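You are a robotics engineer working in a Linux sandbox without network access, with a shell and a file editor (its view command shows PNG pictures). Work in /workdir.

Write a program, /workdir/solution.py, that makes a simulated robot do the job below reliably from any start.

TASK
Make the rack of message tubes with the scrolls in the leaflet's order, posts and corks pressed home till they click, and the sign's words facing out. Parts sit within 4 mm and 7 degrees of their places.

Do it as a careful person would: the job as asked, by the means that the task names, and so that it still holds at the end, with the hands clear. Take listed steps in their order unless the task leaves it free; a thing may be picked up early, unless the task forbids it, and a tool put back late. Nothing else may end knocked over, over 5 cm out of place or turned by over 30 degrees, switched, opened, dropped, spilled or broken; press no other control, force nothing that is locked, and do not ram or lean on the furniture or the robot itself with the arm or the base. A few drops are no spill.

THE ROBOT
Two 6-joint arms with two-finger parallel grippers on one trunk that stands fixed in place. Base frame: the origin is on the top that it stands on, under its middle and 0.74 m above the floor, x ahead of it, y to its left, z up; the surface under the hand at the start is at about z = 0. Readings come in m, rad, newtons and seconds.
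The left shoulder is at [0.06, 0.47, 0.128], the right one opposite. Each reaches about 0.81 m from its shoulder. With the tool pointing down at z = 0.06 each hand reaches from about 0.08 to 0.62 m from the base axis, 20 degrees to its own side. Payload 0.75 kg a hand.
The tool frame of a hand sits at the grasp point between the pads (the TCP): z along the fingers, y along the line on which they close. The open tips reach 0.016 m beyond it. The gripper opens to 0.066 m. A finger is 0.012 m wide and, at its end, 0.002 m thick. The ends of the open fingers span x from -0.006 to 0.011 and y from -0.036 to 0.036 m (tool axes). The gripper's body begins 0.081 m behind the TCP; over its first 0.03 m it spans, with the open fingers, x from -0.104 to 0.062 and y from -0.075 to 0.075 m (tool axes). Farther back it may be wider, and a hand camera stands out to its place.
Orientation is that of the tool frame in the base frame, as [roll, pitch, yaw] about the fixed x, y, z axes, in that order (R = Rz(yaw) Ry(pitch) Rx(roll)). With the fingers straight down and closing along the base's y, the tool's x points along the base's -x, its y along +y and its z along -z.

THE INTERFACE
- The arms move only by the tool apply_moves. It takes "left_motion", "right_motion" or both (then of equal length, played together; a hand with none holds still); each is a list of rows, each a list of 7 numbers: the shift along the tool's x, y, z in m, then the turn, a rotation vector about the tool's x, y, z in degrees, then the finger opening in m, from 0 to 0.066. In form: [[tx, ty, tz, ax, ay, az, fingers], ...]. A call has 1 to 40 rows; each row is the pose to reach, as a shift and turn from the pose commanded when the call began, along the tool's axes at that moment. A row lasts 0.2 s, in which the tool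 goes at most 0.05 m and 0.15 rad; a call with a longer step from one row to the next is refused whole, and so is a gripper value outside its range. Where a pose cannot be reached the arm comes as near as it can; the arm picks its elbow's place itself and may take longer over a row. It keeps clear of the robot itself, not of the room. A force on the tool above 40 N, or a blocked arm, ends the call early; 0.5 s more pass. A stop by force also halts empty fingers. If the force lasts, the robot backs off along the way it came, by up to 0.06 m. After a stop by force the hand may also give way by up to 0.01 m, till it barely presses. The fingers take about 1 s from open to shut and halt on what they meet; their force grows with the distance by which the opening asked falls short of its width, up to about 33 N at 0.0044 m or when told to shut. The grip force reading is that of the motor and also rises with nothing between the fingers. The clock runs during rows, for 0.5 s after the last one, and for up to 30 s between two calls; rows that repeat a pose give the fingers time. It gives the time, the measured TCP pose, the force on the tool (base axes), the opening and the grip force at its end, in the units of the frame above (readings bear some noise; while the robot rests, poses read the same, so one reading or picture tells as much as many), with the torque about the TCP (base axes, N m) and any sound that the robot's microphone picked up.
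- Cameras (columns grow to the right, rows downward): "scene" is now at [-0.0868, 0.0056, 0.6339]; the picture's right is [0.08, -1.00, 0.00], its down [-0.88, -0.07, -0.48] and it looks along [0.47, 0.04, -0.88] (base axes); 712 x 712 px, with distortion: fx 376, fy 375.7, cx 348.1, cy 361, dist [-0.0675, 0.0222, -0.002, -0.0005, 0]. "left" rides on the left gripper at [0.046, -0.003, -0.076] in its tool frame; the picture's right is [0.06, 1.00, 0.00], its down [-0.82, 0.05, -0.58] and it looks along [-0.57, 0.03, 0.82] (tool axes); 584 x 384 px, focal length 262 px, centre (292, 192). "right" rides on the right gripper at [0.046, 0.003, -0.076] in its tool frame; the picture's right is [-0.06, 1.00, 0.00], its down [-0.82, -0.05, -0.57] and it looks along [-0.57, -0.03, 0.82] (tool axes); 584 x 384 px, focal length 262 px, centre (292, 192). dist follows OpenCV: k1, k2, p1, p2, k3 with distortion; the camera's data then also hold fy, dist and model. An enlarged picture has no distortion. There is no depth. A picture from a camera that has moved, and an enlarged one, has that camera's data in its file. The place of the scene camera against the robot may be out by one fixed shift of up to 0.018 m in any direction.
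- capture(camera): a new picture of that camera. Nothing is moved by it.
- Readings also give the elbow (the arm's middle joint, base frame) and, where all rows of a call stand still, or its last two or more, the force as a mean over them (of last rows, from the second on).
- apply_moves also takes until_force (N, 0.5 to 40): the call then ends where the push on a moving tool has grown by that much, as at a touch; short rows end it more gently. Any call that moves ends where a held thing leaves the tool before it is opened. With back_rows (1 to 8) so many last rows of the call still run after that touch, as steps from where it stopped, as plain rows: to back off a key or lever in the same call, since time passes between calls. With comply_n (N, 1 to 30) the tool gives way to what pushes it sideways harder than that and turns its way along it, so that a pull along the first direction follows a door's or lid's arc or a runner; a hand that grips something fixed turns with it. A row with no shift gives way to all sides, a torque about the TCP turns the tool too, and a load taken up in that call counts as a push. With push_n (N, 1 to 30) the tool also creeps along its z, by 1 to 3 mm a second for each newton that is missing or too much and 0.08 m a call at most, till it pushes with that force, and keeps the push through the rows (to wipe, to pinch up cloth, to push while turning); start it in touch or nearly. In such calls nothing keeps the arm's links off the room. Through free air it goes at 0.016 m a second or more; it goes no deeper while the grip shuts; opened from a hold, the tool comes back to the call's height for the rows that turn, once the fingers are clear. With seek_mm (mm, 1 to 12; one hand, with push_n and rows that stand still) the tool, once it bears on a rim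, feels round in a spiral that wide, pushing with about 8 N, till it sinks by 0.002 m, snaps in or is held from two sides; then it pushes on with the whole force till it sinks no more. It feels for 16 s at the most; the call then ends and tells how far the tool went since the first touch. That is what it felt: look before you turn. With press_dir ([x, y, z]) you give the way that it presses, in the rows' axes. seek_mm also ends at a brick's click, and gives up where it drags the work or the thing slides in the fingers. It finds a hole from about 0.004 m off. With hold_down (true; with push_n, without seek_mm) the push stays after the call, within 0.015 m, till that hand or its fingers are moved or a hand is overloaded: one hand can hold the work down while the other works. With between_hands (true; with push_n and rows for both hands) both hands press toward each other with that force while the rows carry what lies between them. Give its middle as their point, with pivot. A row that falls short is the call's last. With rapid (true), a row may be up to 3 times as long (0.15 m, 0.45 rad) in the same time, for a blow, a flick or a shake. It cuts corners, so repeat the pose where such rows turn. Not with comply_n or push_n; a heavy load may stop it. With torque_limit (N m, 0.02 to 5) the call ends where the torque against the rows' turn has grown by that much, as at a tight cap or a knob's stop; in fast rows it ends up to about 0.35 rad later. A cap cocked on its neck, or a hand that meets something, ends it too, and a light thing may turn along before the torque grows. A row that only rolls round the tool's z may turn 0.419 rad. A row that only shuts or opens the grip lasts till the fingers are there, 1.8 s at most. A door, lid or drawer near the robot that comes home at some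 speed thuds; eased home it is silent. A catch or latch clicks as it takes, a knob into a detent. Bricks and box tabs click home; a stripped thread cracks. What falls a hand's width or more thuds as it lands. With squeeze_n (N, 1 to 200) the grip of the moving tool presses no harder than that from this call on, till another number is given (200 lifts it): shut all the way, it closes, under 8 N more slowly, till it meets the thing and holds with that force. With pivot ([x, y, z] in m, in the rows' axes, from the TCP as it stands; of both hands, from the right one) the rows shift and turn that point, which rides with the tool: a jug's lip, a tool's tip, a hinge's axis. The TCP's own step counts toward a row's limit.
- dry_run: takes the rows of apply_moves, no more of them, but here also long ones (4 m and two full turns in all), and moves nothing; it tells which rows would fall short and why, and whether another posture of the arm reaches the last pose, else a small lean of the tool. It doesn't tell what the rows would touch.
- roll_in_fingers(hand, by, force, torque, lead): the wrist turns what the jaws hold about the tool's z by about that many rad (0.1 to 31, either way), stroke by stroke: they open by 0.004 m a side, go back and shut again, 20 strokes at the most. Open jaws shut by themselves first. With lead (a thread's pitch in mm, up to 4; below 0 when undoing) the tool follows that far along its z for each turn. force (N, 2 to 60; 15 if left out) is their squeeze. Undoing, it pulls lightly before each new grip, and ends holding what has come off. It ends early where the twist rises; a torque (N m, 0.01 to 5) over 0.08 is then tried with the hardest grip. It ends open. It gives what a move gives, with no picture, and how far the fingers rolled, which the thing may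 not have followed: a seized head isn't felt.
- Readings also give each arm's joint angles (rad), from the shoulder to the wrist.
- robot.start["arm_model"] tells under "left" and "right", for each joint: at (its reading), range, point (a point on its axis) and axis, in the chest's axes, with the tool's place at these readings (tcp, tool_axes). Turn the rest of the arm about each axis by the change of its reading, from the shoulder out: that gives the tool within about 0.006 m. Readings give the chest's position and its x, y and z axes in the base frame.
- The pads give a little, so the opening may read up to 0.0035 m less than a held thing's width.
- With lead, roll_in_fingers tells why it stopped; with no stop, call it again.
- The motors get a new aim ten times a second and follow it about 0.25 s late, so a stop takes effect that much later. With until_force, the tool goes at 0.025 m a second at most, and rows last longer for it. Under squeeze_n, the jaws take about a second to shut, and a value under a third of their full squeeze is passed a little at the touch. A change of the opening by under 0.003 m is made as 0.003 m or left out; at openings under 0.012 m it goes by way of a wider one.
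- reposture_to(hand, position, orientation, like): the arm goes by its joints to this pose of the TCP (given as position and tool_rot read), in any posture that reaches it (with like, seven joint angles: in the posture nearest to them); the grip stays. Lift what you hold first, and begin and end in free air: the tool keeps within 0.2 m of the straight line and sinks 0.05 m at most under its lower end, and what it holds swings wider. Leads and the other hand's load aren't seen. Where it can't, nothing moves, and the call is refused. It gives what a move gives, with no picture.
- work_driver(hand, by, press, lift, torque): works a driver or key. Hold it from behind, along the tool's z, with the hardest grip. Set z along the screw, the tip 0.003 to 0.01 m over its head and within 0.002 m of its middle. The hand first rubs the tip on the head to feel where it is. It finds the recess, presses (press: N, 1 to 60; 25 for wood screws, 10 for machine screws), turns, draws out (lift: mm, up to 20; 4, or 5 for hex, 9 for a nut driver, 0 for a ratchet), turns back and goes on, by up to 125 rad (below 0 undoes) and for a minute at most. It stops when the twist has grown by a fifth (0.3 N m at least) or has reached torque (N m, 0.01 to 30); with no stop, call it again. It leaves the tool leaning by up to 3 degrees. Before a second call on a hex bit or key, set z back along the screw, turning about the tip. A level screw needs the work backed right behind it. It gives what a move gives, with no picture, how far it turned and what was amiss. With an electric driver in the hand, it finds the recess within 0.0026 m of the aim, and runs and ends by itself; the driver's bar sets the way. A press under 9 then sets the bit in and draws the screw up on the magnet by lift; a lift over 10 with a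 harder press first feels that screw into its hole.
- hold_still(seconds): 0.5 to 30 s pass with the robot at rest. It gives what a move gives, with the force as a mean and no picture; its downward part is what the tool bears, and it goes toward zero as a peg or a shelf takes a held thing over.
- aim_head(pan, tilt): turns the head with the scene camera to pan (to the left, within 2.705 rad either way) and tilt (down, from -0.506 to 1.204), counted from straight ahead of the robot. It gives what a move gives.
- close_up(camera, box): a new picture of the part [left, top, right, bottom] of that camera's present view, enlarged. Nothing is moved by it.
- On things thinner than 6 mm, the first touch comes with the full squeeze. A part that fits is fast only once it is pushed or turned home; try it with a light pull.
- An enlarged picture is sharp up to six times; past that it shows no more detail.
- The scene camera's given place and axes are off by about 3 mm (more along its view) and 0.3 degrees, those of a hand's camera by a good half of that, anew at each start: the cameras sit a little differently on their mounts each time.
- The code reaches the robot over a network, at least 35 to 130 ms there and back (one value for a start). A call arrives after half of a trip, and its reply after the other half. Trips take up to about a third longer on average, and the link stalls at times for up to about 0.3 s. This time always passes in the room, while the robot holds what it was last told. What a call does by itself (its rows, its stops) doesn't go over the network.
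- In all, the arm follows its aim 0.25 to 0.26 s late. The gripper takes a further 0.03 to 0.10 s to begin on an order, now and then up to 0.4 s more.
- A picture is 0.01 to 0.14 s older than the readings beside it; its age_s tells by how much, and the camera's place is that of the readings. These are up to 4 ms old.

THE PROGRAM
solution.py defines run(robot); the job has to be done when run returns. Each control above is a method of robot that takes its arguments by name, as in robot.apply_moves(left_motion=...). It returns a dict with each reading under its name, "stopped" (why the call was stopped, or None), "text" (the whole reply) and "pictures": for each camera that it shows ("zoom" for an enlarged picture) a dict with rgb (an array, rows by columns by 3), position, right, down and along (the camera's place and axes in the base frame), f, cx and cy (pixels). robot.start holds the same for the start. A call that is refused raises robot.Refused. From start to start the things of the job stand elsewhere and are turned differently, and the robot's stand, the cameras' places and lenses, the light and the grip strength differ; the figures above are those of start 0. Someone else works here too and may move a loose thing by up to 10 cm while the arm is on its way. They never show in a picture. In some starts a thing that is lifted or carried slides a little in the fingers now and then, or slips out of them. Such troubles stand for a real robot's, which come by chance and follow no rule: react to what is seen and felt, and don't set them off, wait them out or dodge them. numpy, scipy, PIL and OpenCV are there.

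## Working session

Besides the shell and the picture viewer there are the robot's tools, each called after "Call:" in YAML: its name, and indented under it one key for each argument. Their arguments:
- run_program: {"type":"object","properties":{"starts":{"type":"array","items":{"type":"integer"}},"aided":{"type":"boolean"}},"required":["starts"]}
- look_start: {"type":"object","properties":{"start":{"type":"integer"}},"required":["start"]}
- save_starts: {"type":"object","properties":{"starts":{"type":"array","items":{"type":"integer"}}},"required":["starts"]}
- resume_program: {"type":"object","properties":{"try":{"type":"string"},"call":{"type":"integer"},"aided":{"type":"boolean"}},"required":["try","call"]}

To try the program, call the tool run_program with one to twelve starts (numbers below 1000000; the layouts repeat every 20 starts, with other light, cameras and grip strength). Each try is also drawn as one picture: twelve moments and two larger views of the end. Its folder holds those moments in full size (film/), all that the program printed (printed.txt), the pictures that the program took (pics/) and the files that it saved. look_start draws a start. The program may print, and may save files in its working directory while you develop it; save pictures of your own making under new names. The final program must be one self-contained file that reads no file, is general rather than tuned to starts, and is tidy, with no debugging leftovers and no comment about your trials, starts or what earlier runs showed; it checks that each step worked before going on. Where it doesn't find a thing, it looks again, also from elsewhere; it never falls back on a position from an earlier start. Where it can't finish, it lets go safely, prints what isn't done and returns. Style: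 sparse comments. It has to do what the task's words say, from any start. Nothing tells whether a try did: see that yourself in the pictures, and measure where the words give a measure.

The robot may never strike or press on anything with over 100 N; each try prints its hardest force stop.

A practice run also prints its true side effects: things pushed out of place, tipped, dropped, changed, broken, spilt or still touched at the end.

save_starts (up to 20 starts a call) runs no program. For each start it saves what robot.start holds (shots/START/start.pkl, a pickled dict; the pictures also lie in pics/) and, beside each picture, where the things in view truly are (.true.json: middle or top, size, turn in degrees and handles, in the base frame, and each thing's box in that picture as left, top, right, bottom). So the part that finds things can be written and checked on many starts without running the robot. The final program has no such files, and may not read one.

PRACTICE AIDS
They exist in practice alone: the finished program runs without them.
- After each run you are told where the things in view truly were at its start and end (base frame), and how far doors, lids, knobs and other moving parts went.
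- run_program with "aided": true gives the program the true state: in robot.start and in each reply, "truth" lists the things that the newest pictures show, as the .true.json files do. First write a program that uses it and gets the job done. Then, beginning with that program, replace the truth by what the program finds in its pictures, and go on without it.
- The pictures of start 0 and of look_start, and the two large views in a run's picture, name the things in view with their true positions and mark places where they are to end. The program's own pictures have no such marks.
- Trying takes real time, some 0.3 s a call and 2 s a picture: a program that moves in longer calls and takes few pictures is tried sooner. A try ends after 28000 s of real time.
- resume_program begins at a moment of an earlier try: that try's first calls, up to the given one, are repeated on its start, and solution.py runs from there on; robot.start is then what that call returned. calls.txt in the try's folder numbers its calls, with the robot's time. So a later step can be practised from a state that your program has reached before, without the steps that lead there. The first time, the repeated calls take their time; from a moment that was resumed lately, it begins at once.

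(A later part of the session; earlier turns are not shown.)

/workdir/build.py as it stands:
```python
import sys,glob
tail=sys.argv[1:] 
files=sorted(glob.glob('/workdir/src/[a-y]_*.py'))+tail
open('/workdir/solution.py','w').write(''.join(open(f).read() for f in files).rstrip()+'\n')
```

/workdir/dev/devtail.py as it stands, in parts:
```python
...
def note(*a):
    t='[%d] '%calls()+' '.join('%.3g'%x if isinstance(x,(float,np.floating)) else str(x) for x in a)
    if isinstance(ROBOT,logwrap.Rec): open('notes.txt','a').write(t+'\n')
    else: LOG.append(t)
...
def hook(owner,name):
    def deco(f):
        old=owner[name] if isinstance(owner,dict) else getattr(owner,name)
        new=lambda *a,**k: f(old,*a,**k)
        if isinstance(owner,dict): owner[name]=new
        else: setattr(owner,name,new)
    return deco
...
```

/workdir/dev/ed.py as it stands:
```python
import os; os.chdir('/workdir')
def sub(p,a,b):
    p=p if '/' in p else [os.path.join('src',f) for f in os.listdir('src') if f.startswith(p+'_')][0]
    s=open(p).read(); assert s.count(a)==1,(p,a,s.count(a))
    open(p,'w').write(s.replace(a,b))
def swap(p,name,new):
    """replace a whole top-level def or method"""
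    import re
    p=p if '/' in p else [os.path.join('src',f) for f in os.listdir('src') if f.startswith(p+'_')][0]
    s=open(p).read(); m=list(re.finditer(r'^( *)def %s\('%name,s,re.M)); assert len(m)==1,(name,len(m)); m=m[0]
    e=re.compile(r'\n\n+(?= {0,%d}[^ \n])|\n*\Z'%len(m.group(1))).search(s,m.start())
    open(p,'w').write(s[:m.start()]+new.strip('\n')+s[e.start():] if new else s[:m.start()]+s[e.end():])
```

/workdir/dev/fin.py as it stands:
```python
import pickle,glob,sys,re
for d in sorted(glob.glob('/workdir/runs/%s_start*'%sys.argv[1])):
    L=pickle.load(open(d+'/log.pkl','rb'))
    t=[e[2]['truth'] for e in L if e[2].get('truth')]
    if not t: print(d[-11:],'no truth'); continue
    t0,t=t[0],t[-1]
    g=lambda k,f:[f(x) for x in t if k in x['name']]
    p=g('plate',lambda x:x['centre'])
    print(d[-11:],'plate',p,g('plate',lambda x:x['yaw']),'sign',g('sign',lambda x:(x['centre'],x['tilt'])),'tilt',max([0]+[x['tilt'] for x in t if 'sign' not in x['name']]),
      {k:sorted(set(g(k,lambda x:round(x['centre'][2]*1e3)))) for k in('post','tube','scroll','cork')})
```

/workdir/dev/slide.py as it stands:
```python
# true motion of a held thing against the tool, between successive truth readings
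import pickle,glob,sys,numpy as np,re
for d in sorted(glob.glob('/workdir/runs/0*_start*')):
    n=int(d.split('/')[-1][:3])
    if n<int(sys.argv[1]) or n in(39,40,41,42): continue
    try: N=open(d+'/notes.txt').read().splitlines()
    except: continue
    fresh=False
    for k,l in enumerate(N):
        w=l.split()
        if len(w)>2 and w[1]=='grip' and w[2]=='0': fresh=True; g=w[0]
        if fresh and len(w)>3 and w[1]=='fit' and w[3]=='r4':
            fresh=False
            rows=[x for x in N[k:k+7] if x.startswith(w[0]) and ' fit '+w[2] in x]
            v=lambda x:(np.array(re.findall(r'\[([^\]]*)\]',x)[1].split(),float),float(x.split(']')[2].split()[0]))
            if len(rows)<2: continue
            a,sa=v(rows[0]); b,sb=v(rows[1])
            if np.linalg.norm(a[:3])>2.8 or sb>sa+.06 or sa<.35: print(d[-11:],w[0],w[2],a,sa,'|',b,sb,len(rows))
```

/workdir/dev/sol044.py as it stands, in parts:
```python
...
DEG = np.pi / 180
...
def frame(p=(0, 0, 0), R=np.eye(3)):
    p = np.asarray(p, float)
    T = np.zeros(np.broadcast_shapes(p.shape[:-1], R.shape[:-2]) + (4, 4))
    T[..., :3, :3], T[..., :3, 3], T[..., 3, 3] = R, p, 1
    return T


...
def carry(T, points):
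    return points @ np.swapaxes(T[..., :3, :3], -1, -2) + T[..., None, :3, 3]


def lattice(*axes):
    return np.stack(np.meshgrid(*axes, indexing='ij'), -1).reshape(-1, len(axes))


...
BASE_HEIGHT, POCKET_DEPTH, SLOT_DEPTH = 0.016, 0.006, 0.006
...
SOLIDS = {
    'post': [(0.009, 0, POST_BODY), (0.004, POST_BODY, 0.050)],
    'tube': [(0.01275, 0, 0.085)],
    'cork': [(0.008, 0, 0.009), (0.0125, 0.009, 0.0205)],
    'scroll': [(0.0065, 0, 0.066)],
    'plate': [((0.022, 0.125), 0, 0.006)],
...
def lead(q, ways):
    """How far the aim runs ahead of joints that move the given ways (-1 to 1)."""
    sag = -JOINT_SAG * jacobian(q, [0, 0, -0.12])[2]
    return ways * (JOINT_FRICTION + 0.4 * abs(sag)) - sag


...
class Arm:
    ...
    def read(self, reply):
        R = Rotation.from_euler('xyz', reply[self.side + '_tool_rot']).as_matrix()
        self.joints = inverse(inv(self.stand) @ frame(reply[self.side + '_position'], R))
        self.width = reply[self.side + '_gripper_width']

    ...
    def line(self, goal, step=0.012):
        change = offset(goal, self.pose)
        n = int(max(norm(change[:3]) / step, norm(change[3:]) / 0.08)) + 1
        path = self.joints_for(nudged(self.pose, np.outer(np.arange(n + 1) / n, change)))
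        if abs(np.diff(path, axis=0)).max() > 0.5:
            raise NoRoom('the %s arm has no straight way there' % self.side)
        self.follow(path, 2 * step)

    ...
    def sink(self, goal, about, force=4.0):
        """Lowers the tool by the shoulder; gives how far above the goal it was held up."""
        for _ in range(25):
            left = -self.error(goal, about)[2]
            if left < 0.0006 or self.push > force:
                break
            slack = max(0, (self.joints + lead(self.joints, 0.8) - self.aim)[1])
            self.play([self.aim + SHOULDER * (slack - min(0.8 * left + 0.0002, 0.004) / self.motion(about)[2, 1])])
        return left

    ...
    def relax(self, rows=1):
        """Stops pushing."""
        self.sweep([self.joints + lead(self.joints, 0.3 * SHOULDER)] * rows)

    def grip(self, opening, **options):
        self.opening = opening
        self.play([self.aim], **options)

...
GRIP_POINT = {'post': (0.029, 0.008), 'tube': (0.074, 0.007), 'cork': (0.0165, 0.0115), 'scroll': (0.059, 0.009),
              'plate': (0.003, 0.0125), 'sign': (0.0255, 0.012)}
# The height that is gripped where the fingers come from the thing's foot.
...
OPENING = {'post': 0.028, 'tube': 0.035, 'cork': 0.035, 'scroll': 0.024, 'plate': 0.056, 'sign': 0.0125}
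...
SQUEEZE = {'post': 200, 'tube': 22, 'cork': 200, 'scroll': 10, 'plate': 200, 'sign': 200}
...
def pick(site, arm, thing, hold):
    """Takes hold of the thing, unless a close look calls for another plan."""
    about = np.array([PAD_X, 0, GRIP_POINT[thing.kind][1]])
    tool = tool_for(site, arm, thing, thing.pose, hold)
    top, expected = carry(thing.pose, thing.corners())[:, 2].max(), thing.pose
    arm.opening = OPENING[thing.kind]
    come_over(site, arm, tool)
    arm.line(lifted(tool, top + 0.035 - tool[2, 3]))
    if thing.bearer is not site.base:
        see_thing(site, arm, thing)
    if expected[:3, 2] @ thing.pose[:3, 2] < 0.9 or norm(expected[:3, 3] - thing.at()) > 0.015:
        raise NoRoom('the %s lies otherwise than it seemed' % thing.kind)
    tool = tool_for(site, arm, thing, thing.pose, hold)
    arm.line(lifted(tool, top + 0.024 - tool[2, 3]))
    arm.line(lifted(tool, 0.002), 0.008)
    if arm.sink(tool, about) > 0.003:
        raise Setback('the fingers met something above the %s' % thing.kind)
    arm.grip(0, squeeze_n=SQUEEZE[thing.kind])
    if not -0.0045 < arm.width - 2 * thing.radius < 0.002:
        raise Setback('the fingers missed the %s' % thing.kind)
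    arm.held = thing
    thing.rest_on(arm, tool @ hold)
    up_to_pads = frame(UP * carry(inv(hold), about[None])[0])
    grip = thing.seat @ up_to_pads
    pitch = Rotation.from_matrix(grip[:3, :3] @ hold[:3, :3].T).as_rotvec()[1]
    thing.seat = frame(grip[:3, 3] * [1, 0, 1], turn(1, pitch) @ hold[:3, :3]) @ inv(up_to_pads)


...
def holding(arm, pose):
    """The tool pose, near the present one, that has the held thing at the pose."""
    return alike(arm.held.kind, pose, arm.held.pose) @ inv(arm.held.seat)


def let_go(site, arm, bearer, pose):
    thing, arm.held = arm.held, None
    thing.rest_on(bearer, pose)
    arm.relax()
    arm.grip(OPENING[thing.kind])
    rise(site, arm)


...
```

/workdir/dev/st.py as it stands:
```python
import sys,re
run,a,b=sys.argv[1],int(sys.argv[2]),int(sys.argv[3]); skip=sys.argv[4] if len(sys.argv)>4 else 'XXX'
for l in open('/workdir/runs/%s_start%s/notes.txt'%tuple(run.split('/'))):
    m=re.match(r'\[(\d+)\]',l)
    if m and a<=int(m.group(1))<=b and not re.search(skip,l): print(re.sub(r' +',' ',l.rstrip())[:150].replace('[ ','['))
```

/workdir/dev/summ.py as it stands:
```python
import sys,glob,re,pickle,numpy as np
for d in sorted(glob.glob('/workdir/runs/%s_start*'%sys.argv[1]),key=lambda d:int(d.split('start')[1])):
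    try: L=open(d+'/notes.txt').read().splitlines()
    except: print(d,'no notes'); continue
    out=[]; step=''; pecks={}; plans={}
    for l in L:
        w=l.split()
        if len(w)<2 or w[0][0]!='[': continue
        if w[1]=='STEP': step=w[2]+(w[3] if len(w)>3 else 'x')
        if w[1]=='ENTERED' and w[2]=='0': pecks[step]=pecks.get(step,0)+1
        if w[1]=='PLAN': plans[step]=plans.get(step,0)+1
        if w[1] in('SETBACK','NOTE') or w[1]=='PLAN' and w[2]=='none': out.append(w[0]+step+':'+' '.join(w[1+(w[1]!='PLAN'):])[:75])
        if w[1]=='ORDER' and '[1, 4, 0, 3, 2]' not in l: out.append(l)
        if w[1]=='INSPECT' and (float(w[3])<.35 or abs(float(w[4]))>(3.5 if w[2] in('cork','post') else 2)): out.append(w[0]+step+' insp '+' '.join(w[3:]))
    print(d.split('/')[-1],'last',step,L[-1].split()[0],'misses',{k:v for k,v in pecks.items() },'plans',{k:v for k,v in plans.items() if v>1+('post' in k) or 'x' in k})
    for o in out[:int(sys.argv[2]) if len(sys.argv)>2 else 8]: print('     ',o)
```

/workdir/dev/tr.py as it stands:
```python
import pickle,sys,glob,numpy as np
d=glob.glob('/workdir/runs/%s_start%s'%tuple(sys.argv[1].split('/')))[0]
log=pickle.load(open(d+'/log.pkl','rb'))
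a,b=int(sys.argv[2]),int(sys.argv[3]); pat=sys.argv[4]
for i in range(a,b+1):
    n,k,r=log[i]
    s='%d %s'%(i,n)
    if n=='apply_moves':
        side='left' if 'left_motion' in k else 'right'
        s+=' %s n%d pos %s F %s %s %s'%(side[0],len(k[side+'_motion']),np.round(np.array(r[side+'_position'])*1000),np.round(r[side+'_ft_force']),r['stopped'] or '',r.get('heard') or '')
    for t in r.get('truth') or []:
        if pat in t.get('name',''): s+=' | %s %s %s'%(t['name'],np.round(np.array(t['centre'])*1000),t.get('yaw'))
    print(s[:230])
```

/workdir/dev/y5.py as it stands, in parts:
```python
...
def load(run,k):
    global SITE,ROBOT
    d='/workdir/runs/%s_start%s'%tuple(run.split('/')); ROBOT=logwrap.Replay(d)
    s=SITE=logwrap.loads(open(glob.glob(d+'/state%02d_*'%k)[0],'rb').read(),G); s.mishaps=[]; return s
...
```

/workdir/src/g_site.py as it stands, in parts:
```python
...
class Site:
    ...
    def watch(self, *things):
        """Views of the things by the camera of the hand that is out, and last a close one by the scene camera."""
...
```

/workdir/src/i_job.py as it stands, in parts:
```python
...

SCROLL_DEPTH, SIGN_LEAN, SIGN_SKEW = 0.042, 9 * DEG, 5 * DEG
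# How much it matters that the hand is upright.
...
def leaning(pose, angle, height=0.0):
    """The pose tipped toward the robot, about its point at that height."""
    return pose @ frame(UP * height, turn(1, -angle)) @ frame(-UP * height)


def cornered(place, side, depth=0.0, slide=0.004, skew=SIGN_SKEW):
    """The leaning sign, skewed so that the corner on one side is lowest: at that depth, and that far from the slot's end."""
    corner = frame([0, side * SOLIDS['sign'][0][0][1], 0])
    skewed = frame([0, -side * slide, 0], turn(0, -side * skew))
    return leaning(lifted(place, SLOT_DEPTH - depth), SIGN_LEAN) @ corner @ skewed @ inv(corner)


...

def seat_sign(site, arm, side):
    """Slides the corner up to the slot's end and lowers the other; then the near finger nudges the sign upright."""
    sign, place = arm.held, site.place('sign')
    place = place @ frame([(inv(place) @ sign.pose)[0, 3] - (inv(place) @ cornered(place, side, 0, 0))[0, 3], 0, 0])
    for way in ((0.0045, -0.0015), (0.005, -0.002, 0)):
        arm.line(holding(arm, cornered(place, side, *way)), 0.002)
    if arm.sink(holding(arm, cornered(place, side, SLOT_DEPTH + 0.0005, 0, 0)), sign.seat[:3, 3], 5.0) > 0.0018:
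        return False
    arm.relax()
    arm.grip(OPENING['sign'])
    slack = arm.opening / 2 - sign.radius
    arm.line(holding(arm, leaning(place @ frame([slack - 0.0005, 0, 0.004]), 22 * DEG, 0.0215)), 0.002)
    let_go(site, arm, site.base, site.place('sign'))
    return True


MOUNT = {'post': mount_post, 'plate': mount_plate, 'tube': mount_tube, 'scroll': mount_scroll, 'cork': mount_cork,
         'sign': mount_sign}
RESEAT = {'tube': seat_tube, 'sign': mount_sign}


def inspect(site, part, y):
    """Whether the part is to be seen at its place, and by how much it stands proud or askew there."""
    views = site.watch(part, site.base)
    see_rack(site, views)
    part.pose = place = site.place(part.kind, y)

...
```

```bash
cd /workdir; python3 dev/fin.py 044 | cut -c1-230; python3 dev/summ.py 044 12; python3 dev/slide.py 44 | cut -c1-150; for s in 83 65 88; do grep -B7 "SETBACK stopped" runs/044_start$s/notes.txt | grep -v " fit\|ENDS" | cut -c1-130; done
```

```text
044_start65 plate [[0.389, 0.018, 0.069]] [-90.0] sign [([0.355, 0.018, 0.035], 0)] tilt 0 {'post': [51], 'tube': [63], 'scroll': [57], 'cork': [107]}
044_start67 plate [[0.385, 0.016, 0.069]] [-90.0] sign [([0.352, 0.016, 0.035], 0)] tilt 0 {'post': [51], 'tube': [63], 'scroll': [57], 'cork': [107]}
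044_start83 plate [[0.387, 0.015, 0.069]] [-90.0] sign [([0.353, 0.015, 0.035], 0)] tilt 0 {'post': [51], 'tube': [63], 'scroll': [57], 'cork': [107]}
044_start86 plate [[0.39, 0.012, 0.069]] [-90.0] sign [([0.355, 0.013, 0.035], 0)] tilt 0 {'post': [51], 'tube': [63], 'scroll': [57], 'cork': [107]}
044_start88 plate [[0.389, 0.016, 0.069]] [-90.0] sign [([0.354, 0.015, 0.035], 0)] tilt 0 {'post': [51], 'tube': [63], 'scroll': [57], 'cork': [107]}
044_start90 plate [[0.391, 0.016, 0.069]] [-90.0] sign [([0.357, 0.016, 0.035], 0)] tilt 0 {'post': [51], 'tube': [63], 'scroll': [57], 'cork': [107]}
044_start65 last 20sign [792] misses {'20sign': 1} plans {'3x': 1, '9tube': 3, '20sign': 3}
      [139]3x:stopped in row 9 (left hand): the held thing left the tool; the commanded p
      [320]9tube:the tube is held the wrong way round
      [719]20sign:no room for the right hand with the sign
      [748]20sign:PLAN none sign
      [748]20sign:no room for the right hand with the sign
      [748]20sign:no room for the right hand with the sign
      [748]20sign:no room for the right hand with the sign
044_start67 last 20sign [696] misses {} plans {'2post': 3, '19cork': 2, '20sign': 2}
      [626]20sign:the fingers met something above the sign
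044_start83 last 20sign [794] misses {'10scroll': 3, '18cork': 1, '20sign': 3} plans {'2post': 3, '8tube': 3, '12scroll': 2}
      [274]8tube:stopped in row 7 (left hand): the held thing left the tool; the commanded p
      [438]12scroll:the fingers met something above the scroll
044_start86 last 20sign [952] misses {'1post': 1, '15cork': 10, '20sign': 1} plans {'2post': 4, '15cork': 4, '19cork': 2}
      [99]2post:the post lies otherwise than it seemed
      [113]2post:the base is not where it was
      [543]15cork:the cork didn't go into its tube
      [640]15cork:the cork didn't go into its tube
044_start88 last 20sign [741] misses {} plans {'2post': 3, '9tube': 3, '12scroll': 2}
      [286]9tube:stopped in row 10 (left hand): the held thing left the tool; the commanded 
      [420]12scroll:the fingers met something above the scroll
044_start90 last 20sign [665] misses {'1post': 1} plans {'2post': 3}
044_start65 [177] tube [-1.9 -1.2  1.8 -0.3  5.8  6.6] 0.328 | [ 0.7 -1.5  2.2 -0.3  2.2  6.4] 0.333 2
044_start65 [769] sign [-0.9  2.6  0.3  7.6 -5.6  6.2] 0.428 | [  1.    2.4  -5.2 -98.5   3.3 -16.8] 0.695 2
044_start67 [134] post [ 0.8  0.  -1.9  4.2  1.2  0. ] 0.635 | [ 0.5  0.6 -1.1 -3.9  4.5  0. ] 0.712 4
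044_start67 [597] cork [ 0.5 -0.4  0.  -7.4 -1.9 -0. ] 0.549 | [  0.1  -0.2   0.1 -42.3   0.7  -0.4] 0.623 4
044_start83 [54] post [-0.4  1.3 -0.3  3.7  2.9  0. ] 0.731 | [  0.5   1.2  -0.3 -48.2  21.3  -0.1] 0.8 4
044_start83 [97] post [-0.1 -1.3 -2.  -4.   2.3 -4. ] 0.685 | [ -0.   -0.2  -0.9 -11.2   6.5   1.3] 0.751 4
044_start83 [312] tube [-0.1 -0.1  0.1  0.1 -0.1 -0.5] 0.543 | [ 2.   3.3  0.2 -0.2  0.1  1.7] 0.619 4
044_start83 [379] scroll [ 0.2 -0.9  0.5 -2.8  8.3 -0. ] 0.447 | [ -1.8  -2.6  -1.9 -19.5  22.5   0. ] 0.777 2
044_start86 [472] cork [ 0.7 -1.5  0.9  0.9 -0.7  0. ] 0.45 | [ -0.9   2.6   5.2 -27.9 -14.1  -0.1] 0.673 4
044_start90 [105] post [-0.9 -0.2 -1.8 14.5 -8.5 -5. ] 0.537 | [  0.2  -0.   -1.   51.3 -30.4   5. ] 0.768 4
044_start90 [439] cork [ 0.5 -1.8  1.2  5.1  2.3  0. ] 0.352 | [-0.8  2.1  3.6  6.   2.6  0. ] 0.566 4
[264]   grip 35 34.3
[265] PLAN tube cost 2.62 left from [-101.9  289.8   22.8] up 0.0 pitch 42 goal cpu 1.1
[272]   sink 1 [ 0.   1.3 -0.7  5.7 -3.3 -1.4] push -3.1 snap
[273]   grip 0 24.6
[274] SETBACK stopped in row 7 (left hand): the held thing left the tool; the commanded pose is now the measured one
[128] STEP 3
[128] PLAN tube cost 7.52 left from [210.3 392.4  10.6] up 0.1 pitch 90 (array([-92.5, 180. ,  22.7]), 0) cpu 2.2
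[137]   sink 2 [ 0.6 -0.1  1.8 -0.  -2.7  0.5] push 4.2 snap
[138]   grip 0 23.7
[139] SETBACK stopped in row 9 (left hand): the held thing left the tool; the commanded pose is now the measured one
[276] STEP 9 tube 0.08
[276] PLAN tube cost 6.94 left from [ 18.2 453.   10. ] up 0.0 pitch -55 goal cpu 1.1
[284]   sink 2 [-0.6  0.1 -1.3 -2.9  3.8  0.4] push -1.3 snap
[285]   grip 0 24.6
[286] SETBACK stopped in row 10 (left hand): the held thing left the tool; the commanded pose is now the measured one
```

```bash
cd /workdir && python3 dev/st.py 044/65 700 795 'r5 |r20' | cut -c1-150; echo; python3 dev/st.py 044/67 618 627 | cut -c1-150; echo; python3 dev/st.py 044/83 430 439 | cut -c1-150;  python3 dev/st.py 044/88 412 421 | cut -c1-150
```

```text
[704] sink 3 [0. 2. 4.1 6.4 -1.5 -2.4] push 6.1 snap
[708] fit sign r4 [0.1 -0. 0.1 12.8 -0.1 -1.7] 0.62
[708] fit sign r12 [0.3 0.1 -0.6 39.5 -9.3 7.7] 0.707
[708] ENTER sign right tilt 12
[709] peck [0.3 1.9 -1.5 -3. 5. -2.3] push -6.6
[710] peck [2.1 0.6 -2.8 1.1 5. -4.9] push -6.0
[711] peck [2.2 0.6 -1.6 1. 5. -6.2] push -4.7
[712] sink 1 [1.6 0.3 -0. 2. 3. -3.5] push -1.1 snap
[712] ENTERED 1
[719] sink 5 [0.1 3.1 3.2 8. -1.8 -1.4] push 7.4 snap
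[719] SETBACK no room for the right hand with the sign
[719] RECOVER
[748] SURVEY
[748] PLAN none sign
[748] SETBACK no room for the right hand with the sign
[748] SETBACK no room for the right hand with the sign
[748] SETBACK no room for the right hand with the sign
[752] fit sign r4 [-0. 0.3 0.7 -9.4 -0.4 3. ] 0.598
[752] fit sign r12 [-0.2 -0.7 -1. -57.6 0.6 4.7] 0.83
[754] sink 1 [-0.3 -1.3 4. -3.6 9.1 4. ] push 4.1 snap
[754] LETGO sign [0. 0. 0.]
[756] grip 12.5 12.9
[757] PLAN sign cost 10.8 right from [-50.3 -171.3 29.6] up 1.0 pitch 0 goal cpu 0.0
[760] fit sign r7 [-1. 3.4 -0. 0.5 2. 15.9] 0.787
[763] sink 1 [-1.1 -0.9 -0.8 -6.7 2.3 -4.4] push 0.3 snap
[764] grip 0 3.7
[769] fit sign r4 [-0.9 2.6 0.3 7.6 -5.6 6.2] 0.428
[769] fit sign r12 [1. 2.4 -5.2 -98.5 3.3 -16.8] 0.695
[769] ENTER sign right tilt 11
[770] peck [0.8 -2.1 -5.6 -8.8 6.1 -3.9] push -4.2
[771] peck [1.4 -0.6 -0.2 0.2 0.2 -4.9] push -0.5
[772] peck [1.8 -0.7 0.1 2.2 -5.7 -3.9] push 1.3
[773] sink 1 [0.7 -0.1 -0.1 -1.8 -2.8 -1.7] push 1.0 snap
[773] ENTERED 1
[782] sink 7 [0.2 -0.5 -0.1 -2.8 -3.7 0.1] push 4.0 snap
[784] grip 12.5 12.9
[785] LETGO sign [10.7 0.4 2.4]
[787] grip 12.5 12.9
[790] INSPECT sign 1 0.194
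[790] RECOVER
[792] grip 20.9 20.7

[618] bear 13 [-0.9 -2.9 -1.7 -11.2 4.4 -0.7] F [-1.0, -2.6, 16.7] snap
[621] grip 35 34.9
[621] STEP 20 sign 0
[621] PLAN sign cost 7.8 right from [-95. -239.8 25. ] up 1.0 pitch 0 goal cpu 0.0
[624] fit sign r7 [-0.2 -0.3 -0.1 -0.5 -0.6 -7. ] 0.88
[626] sink 0 [-1.6 -1.5 3.1 0.3 0.9 -3. ] push 6.6 snap
[626] SETBACK the fingers met something above the sign
[626] RECOVER

[430] grip 24 23.8
[433] fit base r5 [-0.3 -0.1 0. 0.7 -1.8 0.3] 0.636
[433] fit scroll r8 [-0. -0.9 0.4 6.8 0. 0. ] 0.517
[433] INSPECT scroll 1 0.401
[433] STEP 12 scroll 0
[433] PLAN scroll cost 0.772 right from [71.8 -353.9 46.4] up 1.0 pitch 32 goal cpu 0.1
[436] fit scroll r7 [0.1 -0.2 -0.2 -1.5 9. -0. ] 0.689
[438] sink 0 [-2.4 -0.5 3.4 -1.1 0.6 1.9] push 6.8 snap
[438] SETBACK the fingers met something above the scroll
[438] RECOVER
[412] grip 24 23.8
[415] fit base r5 [0.1 0.1 0.2 0.5 0.2 0.9] 0.649
[415] fit scroll r8 [-2.3 1.6 -0.1 -2.1 5.3 0. ] 0.645
[415] INSPECT scroll 1 -0.0998
[415] STEP 12 scroll 0
[415] PLAN scroll cost 0.778 right from [72. -353.9 46.2] up 1.0 pitch 32 goal cpu 0.1
[418] fit scroll r7 [0.6 -0.1 -0. 2.1 5.4 0. ] 0.669
[420] sink 0 [-1.7 0.6 3.2 3.8 -2.1 7.3] push 5.2 snap
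[420] SETBACK the fingers met something above the scroll
[420] RECOVER
```

```bash
cd /workdir && python3 dev/st.py 044/65 670 705 'r5 |r20' | cut -c1-150 | awk '/STEP 20/{f=1} f'; python3 dev/tr.py 044/65 694 719 sign | cut -c1-150; cat dev/sg.py | head -40; for r in 037 038 043 044; do echo $r; grep -h -B1 "grip 0 " runs/${r}_start*/notes.txt | grep " sink" | sed 's/[][]/ /g' | awk '{z=$6; n++; if(z>1.5)a++; if(z>2.3)b++; if(z>3)c++} END{print n,a,b,c}'; done
```

```text
694 apply_moves r n10 pos [348.  25.  63.] F [-3. -5.  2.]  
695 apply_moves r n10 pos [348.  25.  58.] F [2. 2. 6.]  
696 apply_moves r n1 pos [348.  25.  58.] F [2. 4. 7.]  
697 apply_moves r n1 pos [348.  25.  57.] F [ -7. -12.   5.]  
698 apply_moves r n1 pos [348.  25.  56.] F [-4. -6.  6.]  
699 apply_moves r n1 pos [348.  25.  56.] F [-2. -3.  9.]  
700 apply_moves r n10 pos [348.  22.  56.] F [13. 22.  1.]  
701 apply_moves r n7 pos [348.  26.  58.] F [-11. -20.   2.]  
702 apply_moves r n1 pos [348.  26.  57.] F [-11. -22.   4.]  
703 apply_moves r n1 pos [348.  26.  56.] F [ -4. -11.   8.]  
704 apply_moves r n1 pos [348.  26.  55.] F [-10. -21.   8.]  
705 apply_moves r n4 pos [348.  26.  72.] F [ 0.  1. -9.]  
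706 apply_moves r n3 pos [348.  26.  74.] F [12. 24.  1.]  
707 capture | rack sign [351.  22.  56.] -89.0
708 close_up | rack sign [351.  22.  55.] -89.0
709 apply_moves r n9 pos [348.  28.  65.] F [0. 2. 5.]  
710 apply_moves r n9 pos [349.  26.  63.] F [4. 6. 5.]  
711 apply_moves r n9 pos [349.  26.  58.] F [3. 3. 6.]  
712 apply_moves r n1 pos [349.  27.  56.] F [ -8. -13.   5.]  
713 apply_moves r n10 pos [349.  24.  57.] F [12. 24.  1.]  
714 apply_moves r n7 pos [348.  27.  57.] F [-11. -22.   1.]  
715 apply_moves r n1 pos [348.  28.  57.] F [-11. -22.   3.]  
716 apply_moves r n1 pos [349.  28.  55.] F [-11. -23.   5.]  
717 apply_moves r n1 pos [349.  28.  55.] F [-11. -22.   6.]  
718 apply_moves r n1 pos [349.  28.  55.] F [ 1.  3. 16.]  
719 apply_moves r n1 pos [349.  28.  55.] F [ 8. 14. 21.]  
import sys,pickle,glob
exec(open('/workdir/'+sys.argv[1]).read())
picture=lambda *a,**k:0
d=glob.glob('/workdir/runs/%s_start%s'%tuple(sys.argv[2].split('/')))[0]
site=SITE=logwrap.loads(open(glob.glob(sys.argv[3])[0],'rb').read(),G)
R=logwrap.Replay(d,int(sys.argv[4])); R.i=int(sys.argv[5]); site.robot.robot=wrap(R); STEP[0]=20
ON=[0]
@hook(G,'seat_sign')
def _(old,site,arm,side):
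    ON[0]=1; show(arm,'in%d'%side); r=old(site,arm,side); ON[0]=0; print(); return r
def show(arm,tag):
    if not arm.held: return
    T=inv(SITE.place('sign')@frame([0,0,SLOT_DEPTH]))@arm.held.pose
    print(calls(),tag,carry(T,lattice([0],[-.04,.04],[0])).ravel()*1e3-[0,-40,0,0,40,0],'%.0f'%arm.push,end=' | ')
@hook(Arm,'line')
def _(old,s,*a):
    old(s,*a)
    if ON[0]: show(s,'')
try: persist(site,install,'sign',0.0)
except logwrap.Done as e: print(e)
037
182   
038
178 2  
043
166 1 1 
044
140 2 1 
```

```bash
cd /workdir && ls runs/044_start65/state2*; python3 dev/st.py 044/65 680 705 | cut -c1-150; export OMP_NUM_THREADS=1; f=$(ls runs/044_start65/state20*); c=${f##*_}; c=${c%.pkl}; python3 dev/sg.py dev/sol044.py 044/65 $f 795 $c; for s in 83 86 88 90; do f=$(ls runs/044_start$s/state20*); c=${f##*_}; c=${c%.pkl}; echo $s; python3 dev/sg.py dev/sol044.py 044/$s $f 2000 $c 2>&1 | tail -n 5; done
```

```text
runs/044_start65/state20_654.pkl
[682] fit sign r4 [0.3 0. -0.4 12.8 -2.5 2.8] 0.623
[682] fit sign r12 [0.1 0.2 -0.1 23.8 -3.1 7.3] 0.667
[682] fit base r5 [-0.2 0. 0.4 0.3 -0.6 0.3] 0.563
[682] ENTER sign right tilt 10
[683] peck [1.3 0.9 -2.5 4.6 2.4 -3.3] push -2.6
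[684] peck [1.7 0.7 -1.5 0.7 5.5 -0.3] push -6.6
[685] peck [-2.7 4.7 1.3 11.6 7.4 2.8] push -2.4
[688] sink 3 [-3.4 3.4 1.7 9.6 5.4 4.1] push 3.9 snap
[688] ENTERED 0
[692] fit sign r4 [-0.1 -0.1 0.1 -14.4 -3.2 3.5] 0.598
[692] fit sign r12 [-0.4 -0.2 2.5 -57.6 -2.1 -6.7] 0.743
[692] fit base r5 [0.2 -0.2 0. 0.6 -1.3 0.4] 0.606
[692] ENTER sign right tilt 10
[693] peck [1.3 0.3 -4.6 -2.5 8. -4.6] push -6.1
[694] peck [1.2 -0.2 -2.6 2.5 8.1 -3.7] push -2.7
[695] peck [1.6 0.2 -0.3 4.5 1.2 -1.1] push -0.5
[699] sink 4 [0.7 -0.5 0.8 2.4 1.1 0.3] push 3.1 snap
[699] ENTERED 1
[704] sink 3 [0. 2. 4.1 6.4 -1.5 -2.4] push 6.1 snap
673 in-1 [ 0.6  4.  -5.7 -0.5  3.7  1.4] 1 | 674  [ 0.4  2.1 -6.  -0.6  1.8  1.2] -25 | 675  [-0.2  2.4 -1.9 -0.4  2.3 -0.6] 1 | 
699 in-1 [ 0.7  3.5 -5.3 -0.4  3.1  1.8] 3 | 700  [ 0.9  0.6 -5.3 -0.4  0.3  1.9] -22 | 701  [-0.   2.5 -0.3 -0.2  2.5  1.2] 2 | 
712 in-1 [ 1.4  4.4 -6.1  0.6  4.   0.9] -1 | 713  [ 1.7  1.4 -5.8  0.2  1.   1.7] -21 | 714  [ 0.9  2.6 -1.5  0.7  2.6 -0.1] 1 | 
setback: no room for the right hand with the sign
773 in-1 [ 0.6  3.9 -6.  -0.4  3.6  0.7] 1 | 774  [ 0.8 -0.9 -6.8 -0.3 -1.1 -0.1] -20 | 775  [ 0.5 -1.2 -4.2  0.5 -1.2 -4.2] 0 | 785  [10.7  0.5 -3.6 10.7  0.5 -3.7] -21 | 
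83
779 in-1 [ 1.9  3.7 -5.4  1.   3.4  1.5] 3 | 780  [ 1.5 -0.9 -5.5  0.4 -1.2  1.5] -19 | 781  [ 1.5 -2.2 -3.9  1.7 -2.2 -3.8] 2 | 787  [12.6 -0.4 -3.  12.7 -0.4 -3.2] -20 | 
86
927 in-1 [-0.3  3.5 -5.2 -1.3  3.2  1.3] 1 | 928  [ 0.   0.5 -5.5 -1.2  0.2  1.9] -20 | 929  [ 0.4 -1.  -4.8  0.1 -1.  -4.8] -1 | 945  [11.2 -0.2 -2.9 11.2 -0.2 -3.1] -21 | 
88
725 in-1 [ 1.8  3.4 -5.9  1.3  3.1  0.9] -1 | 726  [ 2.1 -0.7 -4.8  0.9 -1.   2. ] -20 | 727  [ 2.1 -1.  -4.3  2.1 -1.  -4. ] 0 | 734  [13.   0.8 -2.3 13.   0.8 -2.4] -21 | 
90
637 in-1 [ 0.1  1.8 -6.5 -0.7  1.5  0.2] 1 | 638  [-0.  -0.5 -6.5 -0.9 -0.8  0.4] -21 | 639  [-0.1  1.2 -1.3 -0.3  1.2 -0.4] 2 | 
652 in-1 [ 0.6  3.3 -6.5 -0.3  3.   0.4] 1 | 653  [ 0.5 -1.4 -6.3 -0.3 -1.7  0.4] -21 | 654  [ 0.6 -1.4 -6.   0.7 -1.4 -5.6] 2 | 658  [12.4  1.7 -3.  12.3  1.7 -3. ] -23 | 
```

```bash
cd /workdir && python3 - <<'E'
exec(open('/workdir/dev/ed.py').read())
sub('h',"if arm.sink(tool, about) > 0.003:","if arm.sink(tool, about, 8.0) > 0.003:")
swap('i','seat_sign','''
def seat_sign(site, arm, side):
    """Slides the corner up to the slot's end and pushes down, which turns the sign level in the fingers."""
    sign, place = arm.held, site.place('sign')

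    def corner():
        return (inv(cornered(place, side, 0, 0)) @ sign.pose @ frame([0, side * SIGN_HALF, 0]))[:3, 3]

    place = place @ frame([(inv(place) @ sign.pose)[0, 3] - (inv(place) @ cornered(place, side, 0, 0))[0, 3], 0, 0])
    slide = -0.0015
    for _ in range(3):
        arm.line(holding(arm, cornered(place, side, 0.0045, slide)), 0.002)
        gap = side * (inv(place) @ cornered(place, side, 0.0045, 0) - inv(place) @ sign.pose)[1, 3]
        if gap < -0.0002:
            break
        slide -= gap + 0.0008
    level = SLOT_DEPTH + SIGN_HALF * SIGN_SKEW
    if arm.sink(holding(arm, cornered(place, side, level + 0.0005, 0)), sign.seat[:3, 3], 9.0) > 0.0018:
        return False
    arm.relax()
    arm.grip(OPENING['sign'])
    slack = arm.opening / 2 - sign.radius
    arm.line(holding(arm, leaning(place @ frame([slack - 0.0005, 0, 0.004]), 22 * DEG, 0.0215)), 0.002)
    let_go(site, arm, site.base, site.place('sign'))
    return True
''')
sub('i','''
    def corner():
        return (inv(cornered(place, side, 0, 0)) @ sign.pose @ frame([0, side * SIGN_HALF, 0]))[:3, 3]

''','')
sub('i',"SCROLL_DEPTH, SIGN_LEAN, SIGN_SKEW = 0.042, 9 * DEG, 5 * DEG","SCROLL_DEPTH, SIGN_HALF, SIGN_LEAN, SIGN_SKEW = 0.042, SOLIDS['sign'][0][0][1], 9 * DEG, 5 * DEG")
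sub('i',"corner = frame([0, side * SOLIDS['sign'][0][0][1], 0])","corner = frame([0, side * SIGN_HALF, 0])")
E
cat > dev/looptail3.py <<'E'


N=[0]; ON=[0]
def show(arm,tag):
    if not arm.held: return
    T=inv(SITE.place('sign')@frame([0,0,SLOT_DEPTH]))@arm.held.pose
    note('SHOW',tag,carry(T,lattice([0],[-.04,.04],[0])).ravel()*1e3-[0,-40,0,0,40,0],'%.0f'%arm.push)
@hook(Arm,'line')
def _(old,s,*a):
    old(s,*a)
    if ON[0]: show(s,'line')
@hook(G,'seat_sign')
def _(old,site,arm,side):
    N[0]+=1; show(arm,'in %d'%side); ON[0]=1
    if N[0]>5: return old(site,arm,side)
    g=arm.grip
    class X(Exception): pass
    def no(*a,**k): raise X()
    arm.grip=no
    try: r=old(site,arm,side)
    except X: r=True
    del arm.grip; ON[0]=0
    site.watch(arm.held)
    note('SEATED',side,int(r),[(t['centre'],t['foot_top_z']) for t in ROBOT.log[-1][2]['truth'] if 'sign' in t['name']]); return False
E
ls /workdir/runs/044_start*/state20* > dev/resume.txt; cat dev/resume.txt; python3 build.py dev/devtail.py dev/looptail3.py; sed -n '/^def seat_sign/,/^MOUNT/p' src/i_job.py
```

```text
/workdir/runs/044_start65/state20_654.pkl
/workdir/runs/044_start67/state20_621.pkl
/workdir/runs/044_start83/state20_737.pkl
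/workdir/runs/044_start86/state20_901.pkl
/workdir/runs/044_start88/state20_709.pkl
/workdir/runs/044_start90/state20_621.pkl
def seat_sign(site, arm, side):
    """Slides the corner up to the slot's end and pushes down, which turns the sign level in the fingers."""
    sign, place = arm.held, site.place('sign')
    place = place @ frame([(inv(place) @ sign.pose)[0, 3] - (inv(place) @ cornered(place, side, 0, 0))[0, 3], 0, 0])
    slide = -0.0015
    for _ in range(3):
        arm.line(holding(arm, cornered(place, side, 0.0045, slide)), 0.002)
        gap = side * (inv(place) @ cornered(place, side, 0.0045, 0) - inv(place) @ sign.pose)[1, 3]
        if gap < -0.0002:
            break
        slide -= gap + 0.0008
    level = SLOT_DEPTH + SIGN_HALF * SIGN_SKEW
    if arm.sink(holding(arm, cornered(place, side, level + 0.0005, 0)), sign.seat[:3, 3], 9.0) > 0.0018:
        return False
    arm.relax()
    arm.grip(OPENING['sign'])
    slack = arm.opening / 2 - sign.radius
    arm.line(holding(arm, leaning(place @ frame([slack - 0.0005, 0, 0.004]), 22 * DEG, 0.0215)), 0.002)
    let_go(site, arm, site.base, site.place('sign'))
    return True


MOUNT = {'post': mount_post, 'plate': mount_plate, 'tube': mount_tube, 'scroll': mount_scroll, 'cork': mount_cork,
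```

Call:
resume_program:
  try: "044_start65"
  call: 654
  aided: true

```text
start 65: the program ran to its end; ended at 1252 s after 240 calls; force stops 0; side effects: none; picture: runs/045_start65/film.png
truly, at the start (base frame, m): rack top plate middle [0.27, 0.015, 0.021], turned -90.0 degrees; message tube middle [0.383, 0.396, 0.053], turned 10.0 degrees; pink message scroll middle [0.437, -0.292, 0.046], turned -90.0 degrees; message tube middle [0.33, 0.369, 0.053], turned 66.0 degrees; yellow message scroll middle [0.437, -0.151, 0.046], turned -90.0 degrees; message tube middle [0.575, 0.407, 0.012], turned 90.0 degrees; green message scroll middle [0.437, -0.339, 0.046], turned -90.0 degrees; message tube middle [0.51, 0.091, 0.053], turned -80.0 degrees; blue message scroll middle [0.437, -0.198, 0.046], turned -90.0 degrees; message tube middle [0.503, 0.008, 0.053], turned 88.0 degrees; purple message scroll middle [0.437, -0.245, 0.046], turned -90.0 degrees; rack sign middle [0.27, -0.225, 0.025], turned -90.0 degrees; rack post middle [0.187, 0.238, 0.011], turned 122.0 degrees; rack post middle [0.224, 0.317, 0.019], turned 138.0 degrees; cork stopper middle [0.353, 0.259, 0.021], turned 105.0 degrees; cork stopper middle [0.394, 0.329, 0.021], turned 35.0 degrees
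truly, at the end (base frame, m): rack top plate middle [0.388, 0.017, 0.069], turned -90.0 degrees; message tube middle [0.389, 0.017, 0.063], turned -36.0 degrees; pink message scroll middle [0.388, 0.097, 0.057], turned 40.0 degrees; message tube middle [0.388, -0.024, 0.063], turned 36.0 degrees; yellow message scroll middle [0.387, 0.055, 0.057], turned -58.0 degrees; message tube middle [0.389, 0.096, 0.063], turned -30.0 degrees; green message scroll middle [0.39, 0.014, 0.057], turned -34.0 degrees; message tube middle [0.389, -0.063, 0.063], turned -101.0 degrees; blue message scroll middle [0.388, -0.028, 0.057], turned -48.0 degrees; message tube middle [0.388, 0.057, 0.063], turned 89.0 degrees; purple message scroll middle [0.386, -0.064, 0.057], turned -40.0 degrees; rack sign middle [0.355, 0.017, 0.035], turned -90.0 degrees; rack post middle [0.389, -0.093, 0.051], turned 19.0 degrees; rack post middle [0.39, 0.127, 0.051], turned 14.0 degrees; cork stopper middle [0.389, 0.096, 0.107], turned 73.0 degrees; cork stopper middle [0.388, 0.057, 0.107], turned -25.0 degrees
setback: no room for the right hand with the sign
```

```bash
cd /workdir && grep -v "fit base\|peck\|r4 \|r5 " runs/045_start65/notes.txt | cut -c1-130
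```

```text
[0] STEP 20 sign 0
[0] PLAN sign cost 7.43 right from [ -95.  -239.8   24.9] up 1.0 pitch 0 goal cpu 0.0
[3]   fit sign r7 [-0.  -0.3 -0.1 -0.3 -0.9 -0.3] 0.776 
[6]   sink 1 [-0.1  1.1 -3.4 -1.2  8.4 -2.1] push -5.8 snap
[7]   grip 0 4.1
[12]   fit sign r12 [-0.2 -0.1  0.4 -1.5  4.1 -2.1] 0.65 
[12] ENTER sign right tilt 10
[16]   sink 1 [ 0.9  0.5 -0.4  2.7  4.7 -0. ] push -1.7 snap
[16] ENTERED 1
[16] SHOW in -1 [ 0.9  4.5 -6.5 -0.2  4.2  0.6] -2
[17] SHOW line [ 0.6  2.1 -6.2 -0.5  1.7  1.1] -24
[18] SHOW line [ 0.6 -0.8 -6.3 -0.5 -1.2  1.2] -23
[23]   sink 5 [ 0.1 -0.1  0.1  5.7  4.8  2. ] push 4.1 snap
[26] SEATED -1 1 [([0.352, 0.018, 0.038], [0.022, 0.053])]
[30]   fit sign r12 [ -0.3   0.1   2.  -59.9  -3.4  -9.5] 0.679 
[30] ENTER sign right tilt 11
[36]   sink 3 [-1.6  3.3  2.9 13.7  2.  -0.5] push 4.8 snap
[36] ENTERED 0
[40]   fit sign r12 [  0.1  -0.2  -1.  -59.    1.6  -9.1] 0.66 
[40] ENTER sign right tilt 13
[45]   sink 2 [-0.9  1.2  2.8 10.3  1.2  6.8] push 3.4 snap
[45] ENTERED 0
[45] SETBACK no room for the right hand with the sign
[45] RECOVER
[74] SURVEY 
[74] PLAN none sign
[74] SETBACK no room for the right hand with the sign
[74] SETBACK no room for the right hand with the sign
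[74] SETBACK no room for the right hand with the sign
[78]   fit sign r12 [ -0.   -0.1   0.7  49.6 -20.1  -0.9] 0.792 
[81]   sink 2 [-0.8  0.3  3.6 -9.7  4.2 -0.1] push 4.2 snap
[81] LETGO sign [ 0.   0.  -0.4]
[83]   grip 12.5 12.9
[84] PLAN sign cost 10.9 right from [ -50.8 -169.7   25.9] up 1.0 pitch 0 goal cpu 0.0
[87]   fit sign r7 [-2.8  0.  -0.2  1.3  1.9  0.3] 0.695 
[90]   sink 1 [-0.4 -0.9  0.3 -1.1  2.4 -1.1] push 2.3 snap
[91]   grip 0 3.7
[96]   fit sign r12 [ 0.  -0.  -0.2 -0.3 -2.5 -0.1] 0.702 
[96] ENTER sign right tilt 11
[101]   sink 2 [ 1.1  0.4  0.3  1.9 -2.7  1.7] push 1.4 snap
[101] ENTERED 1
[101] SHOW in -1 [ 1.2  4.4 -5.8 -0.   4.1  1.2] 1
[102] SHOW line [ 1.1  0.2 -5.6 -0.1 -0.1  1.2] -22
[103] SHOW line [ 1.1 -1.7 -5.6 -0.3 -2.   1.4] -19
[108]   sink 5 [ 0.1 -0.7  0.2  6.   2.4  4.3] push 8.1 snap
[111] SEATED -1 1 [([0.353, 0.017, 0.035], [0.02, 0.05])]
[115]   fit sign r12 [ -0.3  -0.1   1.7 -67.3  -2.6 -10.7] 0.684 
[115] ENTER sign right tilt 10
[120]   sink 2 [ 1.1 -0.3  0.5  0.4 -1.4 -7. ] push 3.1 snap
[120] ENTERED 1
[120] SHOW in -1 [ 0.8  3.7 -5.5  0.2  3.4  1.4] 3
[121] SHOW line [ 1.  -0.  -5.4 -0.4 -0.3  1.6] -20
[122] SHOW line [ 0.6 -0.9 -5.1 -0.7 -1.2  1.9] -19
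[129]   sink 7 [-0.2 -0.8  1.  -1.6  3.7  1. ] push 9.5 snap
[132] SEATED -1 1 [([0.352, 0.015, 0.035], [0.02, 0.05])]
[136]   fit sign r12 [ -0.2  -0.7   1.2 -84.   -0.2 -15.1] 0.676 
[136] ENTER sign right tilt 13
[140]   sink 1 [-1.3 -0.9  3.9  1.1 -4.7 -0.2] push 5.8 snap
[140] ENTERED 0
[144]   fit sign r12 [ 0.1  0.1 -0.7 64.2  1.8 10.8] 0.664 
[144] ENTER sign right tilt 10
[151]   sink 4 [ 0.7 -0.   0.8 -2.4 -2.   2.7] push 3.3 snap
[151] ENTERED 1
[151] SHOW in -1 [ 0.8  4.  -5.1 -0.6  3.7  1.6] 3
[152] SHOW line [ 0.5 -0.4 -4.9 -0.8 -0.7  1.9] -20
[156]   sink 4 [0.1 0.1 3.6 2.6 0.1 3.2] push 9.5 snap
[158] SEATED -1 0 [([0.352, 0.016, 0.037], [0.02, 0.055])]
[162]   fit sign r12 [ -0.2  -0.5   1.3 -53.8  -2.4 -10.9] 0.656 
[162] ENTER sign right tilt 14
[167]   sink 2 [ 0.7 -1.   1.3  0.6 -2.4 -5.6] push 3.4 snap
[167] ENTERED 1
[167] SHOW in -1 [ 0.5  3.  -4.7 -0.2  2.7  2.2] 3
[168] SHOW line [ 0.6 -0.9 -6.6 -0.4 -1.2  0.3] -20
[178]   sink 10 [-0.1 -1.3  0.5 -2.4  4.6  3. ] push 7.1 snap
[181] SEATED -1 1 [([0.352, 0.014, 0.036], [0.021, 0.051])]
[185]   fit sign r12 [ -0.3  -0.6   2.1 -89.8  -0.2 -15.4] 0.665 
[185] ENTER sign right tilt 15
[189]   sink 1 [ 0.5 -1.6  1.3 -1.1 -3.2 -0.2] push 3.3 snap
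[189] ENTERED 1
[189] SHOW in 1 [-0.6 -5.3  2.2  0.6 -5.6 -4.8] 3
[190] SHOW line [-0.3  1.6  3.   0.9  1.3 -3.8] 2
[195]   sink 5 [ 0.9  1.9  1.9 -6.1  1.7 -4.6] push 9.4 snap
[196] SHOW line [ 0.1  2.2 22.7  1.6  1.9 15.2] -20
[197] SHOW line [-1.  -4.8 21.  -0.1 -5.1 13.4] -22
[199]   fit sign r12 [ 0.3  0.1 -2.  67.3 -0.2  9.4] 0.715 
[199] ENTER sign right tilt 11
[203]   sink 1 [ 0.9  2.   0.1  0.4 -0.8 -2.1] push -0.7 snap
[203] ENTERED 1
[203] SHOW in -1 [ 0.8  6.  -5.9 -0.1  5.7  1. ] -1
[204] SHOW line [ 0.9  0.  -6.1 -0.1 -0.3  0.9] -20
[205] SHOW line [ 0.5 -2.6 -6.1 -0.6 -2.9  0.9] -18
[210]   sink 5 [-0.6 -2.6  3.6 -3.6  2.2  0.6] push 9.6 snap
[211] SHOW line [ 1.  -2.2 15.7  0.  -2.4 21.7] -24
[212] SHOW line [ 0.5  5.3 18.  -0.5  5.  25.2] -0
[214]   fit sign r12 [-0.2 -0.1  0.7 -3.5 -0.5  1.3] 0.683 
[214] ENTER sign right tilt 16
[218]   sink 1 [ 1.1 -1.2  0.1  1.8 -2.6 -5.9] push 1.5 snap
[218] ENTERED 1
[218] SHOW in -1 [ 0.9  2.8 -5.9  0.3  2.5  1.1] 2
[219] SHOW line [ 0.9  1.1 -5.5 -0.1  0.8  1.7] -21
[220] SHOW line [ 0.4 -3.  -5.6 -0.8 -3.3  1. ] -20
[227]   sink 7 [-0.1 -2.   0.5  0.9 -0.4  6.7] push 9.3 snap
[229]   grip 12.5 12.9
[230] SHOW line [12.2  1.9  0.2 12.6  1.9  0.7] -1
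[230] LETGO sign [12.4  1.7  6.5]
[232]   grip 12.5 12.6
[235] INSPECT sign 1 0.548
[235] RECOVER
[237]   grip 20.9 20.7
```

```bash
cd /workdir && python3 - <<'E'
import pickle,numpy as np
np.set_printoptions(precision=1,suppress=True,linewidth=200)
for d,rng in (('045_start65',range(3,8)),('044_start67',range(624,627)),('044_start83',range(436,439))):
    L=pickle.load(open('runs/%s/log.pkl'%d,'rb'))
    for i in rng:
        n,k,r=L[i]
        if n=='apply_moves': print(d,i,len(k['right_motion']),np.array(k['right_motion'][-1][:3])*1e3,np.array(r['right_position'])*1e3,np.array(r['right_joint angles'])*1e3,r['right_ft_force'])
E
grep -h -B1 "grip 0 " runs/04[34]_start*/notes.txt runs/03[78]_start*/notes.txt | grep " sink" | sed 's/[][]/ /g' | awk '{print $6}' | python3 -c "
import sys,numpy as np
z=np.array([float(x) for x in sys.stdin]); print(len(z),np.percentile(z,[0,1,5,25,50,75,95,99,100]))"; for f in runs/04[34]_start*/notes.txt runs/03[78]_start*/notes.txt; do awk '/STEP 20/{f=1} f' $f | grep -B1 "grip 0 " | grep " sink" | head -1 | sed 's/[][]/ /g' | awk '{printf "%s ",$6}'; done
```

```text
045_start65 4 2 [ 0.5  0.3 11. ] [ 268.7 -218.3   62.4] [ 874.   45.    0. 2100.    7.  984. -689.] [0.9, 1.3, 6.6]
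045_start65 5 3 [-0.1  0.6 14.6] [ 269.2 -218.    48.7] [ 874.   72.    0. 2119.    7.  939. -686.] [0.6, 1.1, 7.5]
045_start65 6 1 [0.7 0.5 3.2] [ 268.3 -218.9   44.5] [ 874.   80.    0. 2126.    7.  929. -686.] [0.6, -1.2, 4.9]
045_start65 7 1 [ 0.  0. -0.] [ 268.7 -219.6   43.4] [ 874.   84.    0. 2126.    3.  927. -686.] [-1.1, -3.0, 1.0]
044_start67 625 2 [ 0.8 -0.2 10.9] [ 269.8 -224.4   65. ] [ 873.   42.    0. 2093.  -16. 1019. -740.] [1.3, 1.2, 6.2]
044_start67 626 3 [-0.6  0.6 14.7] [ 269.1 -225.3   51.4] [ 873.   65.    0. 2117.  -16.  972. -737.] [0.9, 0.7, 6.1]
044_start83 437 3 [ 5.9 -0.9  9.5] [ 429.4 -341.5  105.3] [ 332.  -98.    0. 2224.   16.  456. -124.] [1.5, 1.0, 7.5]
044_start83 438 4 [ 8.9  2.8 14.2] [ 429.5 -339.7   90.1] [ 337.  -66.    0. 2248.    9.  398. -112.] [2.9, -0.8, 6.9]
666 [-3.9   -3.035 -1.775 -0.9   -0.4    0.     0.4    0.705  2.9  ]
0.3 0.3 -0.7 0.2 -0.8 -0.4 -0.3 -2.7 -0.1 -0.7 -0.1 -0.1 -1.8 -0.1 -0.6 -0.1 -0.8 -2.5 -0.4 0. -0.4 0.4 -0.5 1.1 0.1 0.4 -0. -0.1 -0.7 
```

```bash
cd /workdir && python3 - <<'E'
exec(open('/workdir/dev/ed.py').read())
sub('e',"lead(self.joints, 0.8) - self.aim","lead(self.joints, 0.5) - self.aim")
sub('f',"'sign': (0.0255, 0.012)}","'sign': (0.026, 0.013)}")
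swap('i','seat_sign','''
def seat_sign(site, arm, side):
    """Slides the corner up to the slot's end and pushes down, which turns the sign level in an eased grip."""
    sign, place = arm.held, site.place('sign')
    place = place @ frame([(inv(place) @ sign.pose)[0, 3] - (inv(place) @ cornered(place, side, 0, 0))[0, 3], 0, 0])
    slide = -0.001
    for _ in range(3):
        arm.line(holding(arm, cornered(place, side, 0.0045, slide)), 0.002)
        gap = side * (inv(place) @ (cornered(place, side, 0.0045, 0) - sign.pose))[1, 3]
        if gap < 0.0002:
            break
        slide -= gap
    arm.grip(0, squeeze_n=10)
    level = cornered(place, side, SLOT_DEPTH + SIGN_HALF * SIGN_SKEW + 0.0005, 0)
    if arm.sink(holding(arm, level), sign.seat[:3, 3], 8.0) > 0.0018:
        arm.grip(0, squeeze_n=SQUEEZE['sign'])
        return False
    arm.relax()
    arm.grip(OPENING['sign'])
    slack = arm.opening / 2 - sign.radius
    arm.line(holding(arm, leaning(place @ frame([slack - 0.0005, 0, 0.0025]), 22 * DEG, 0.023)), 0.002)
    let_go(site, arm, site.base, site.place('sign'))
    return True
''')
sub('/workdir/dev/looptail3.py',"    def no(*a,**k): raise X()","    def no(o,**k):\n        if o: g(0,squeeze_n=200); raise X()\n        g(o,**k); note('FORCE',ROBOT.log[-1][2][arm.side+'_gripper_force'])")
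E
python3 build.py dev/devtail.py dev/looptail3.py
```

```text
(no output)
```

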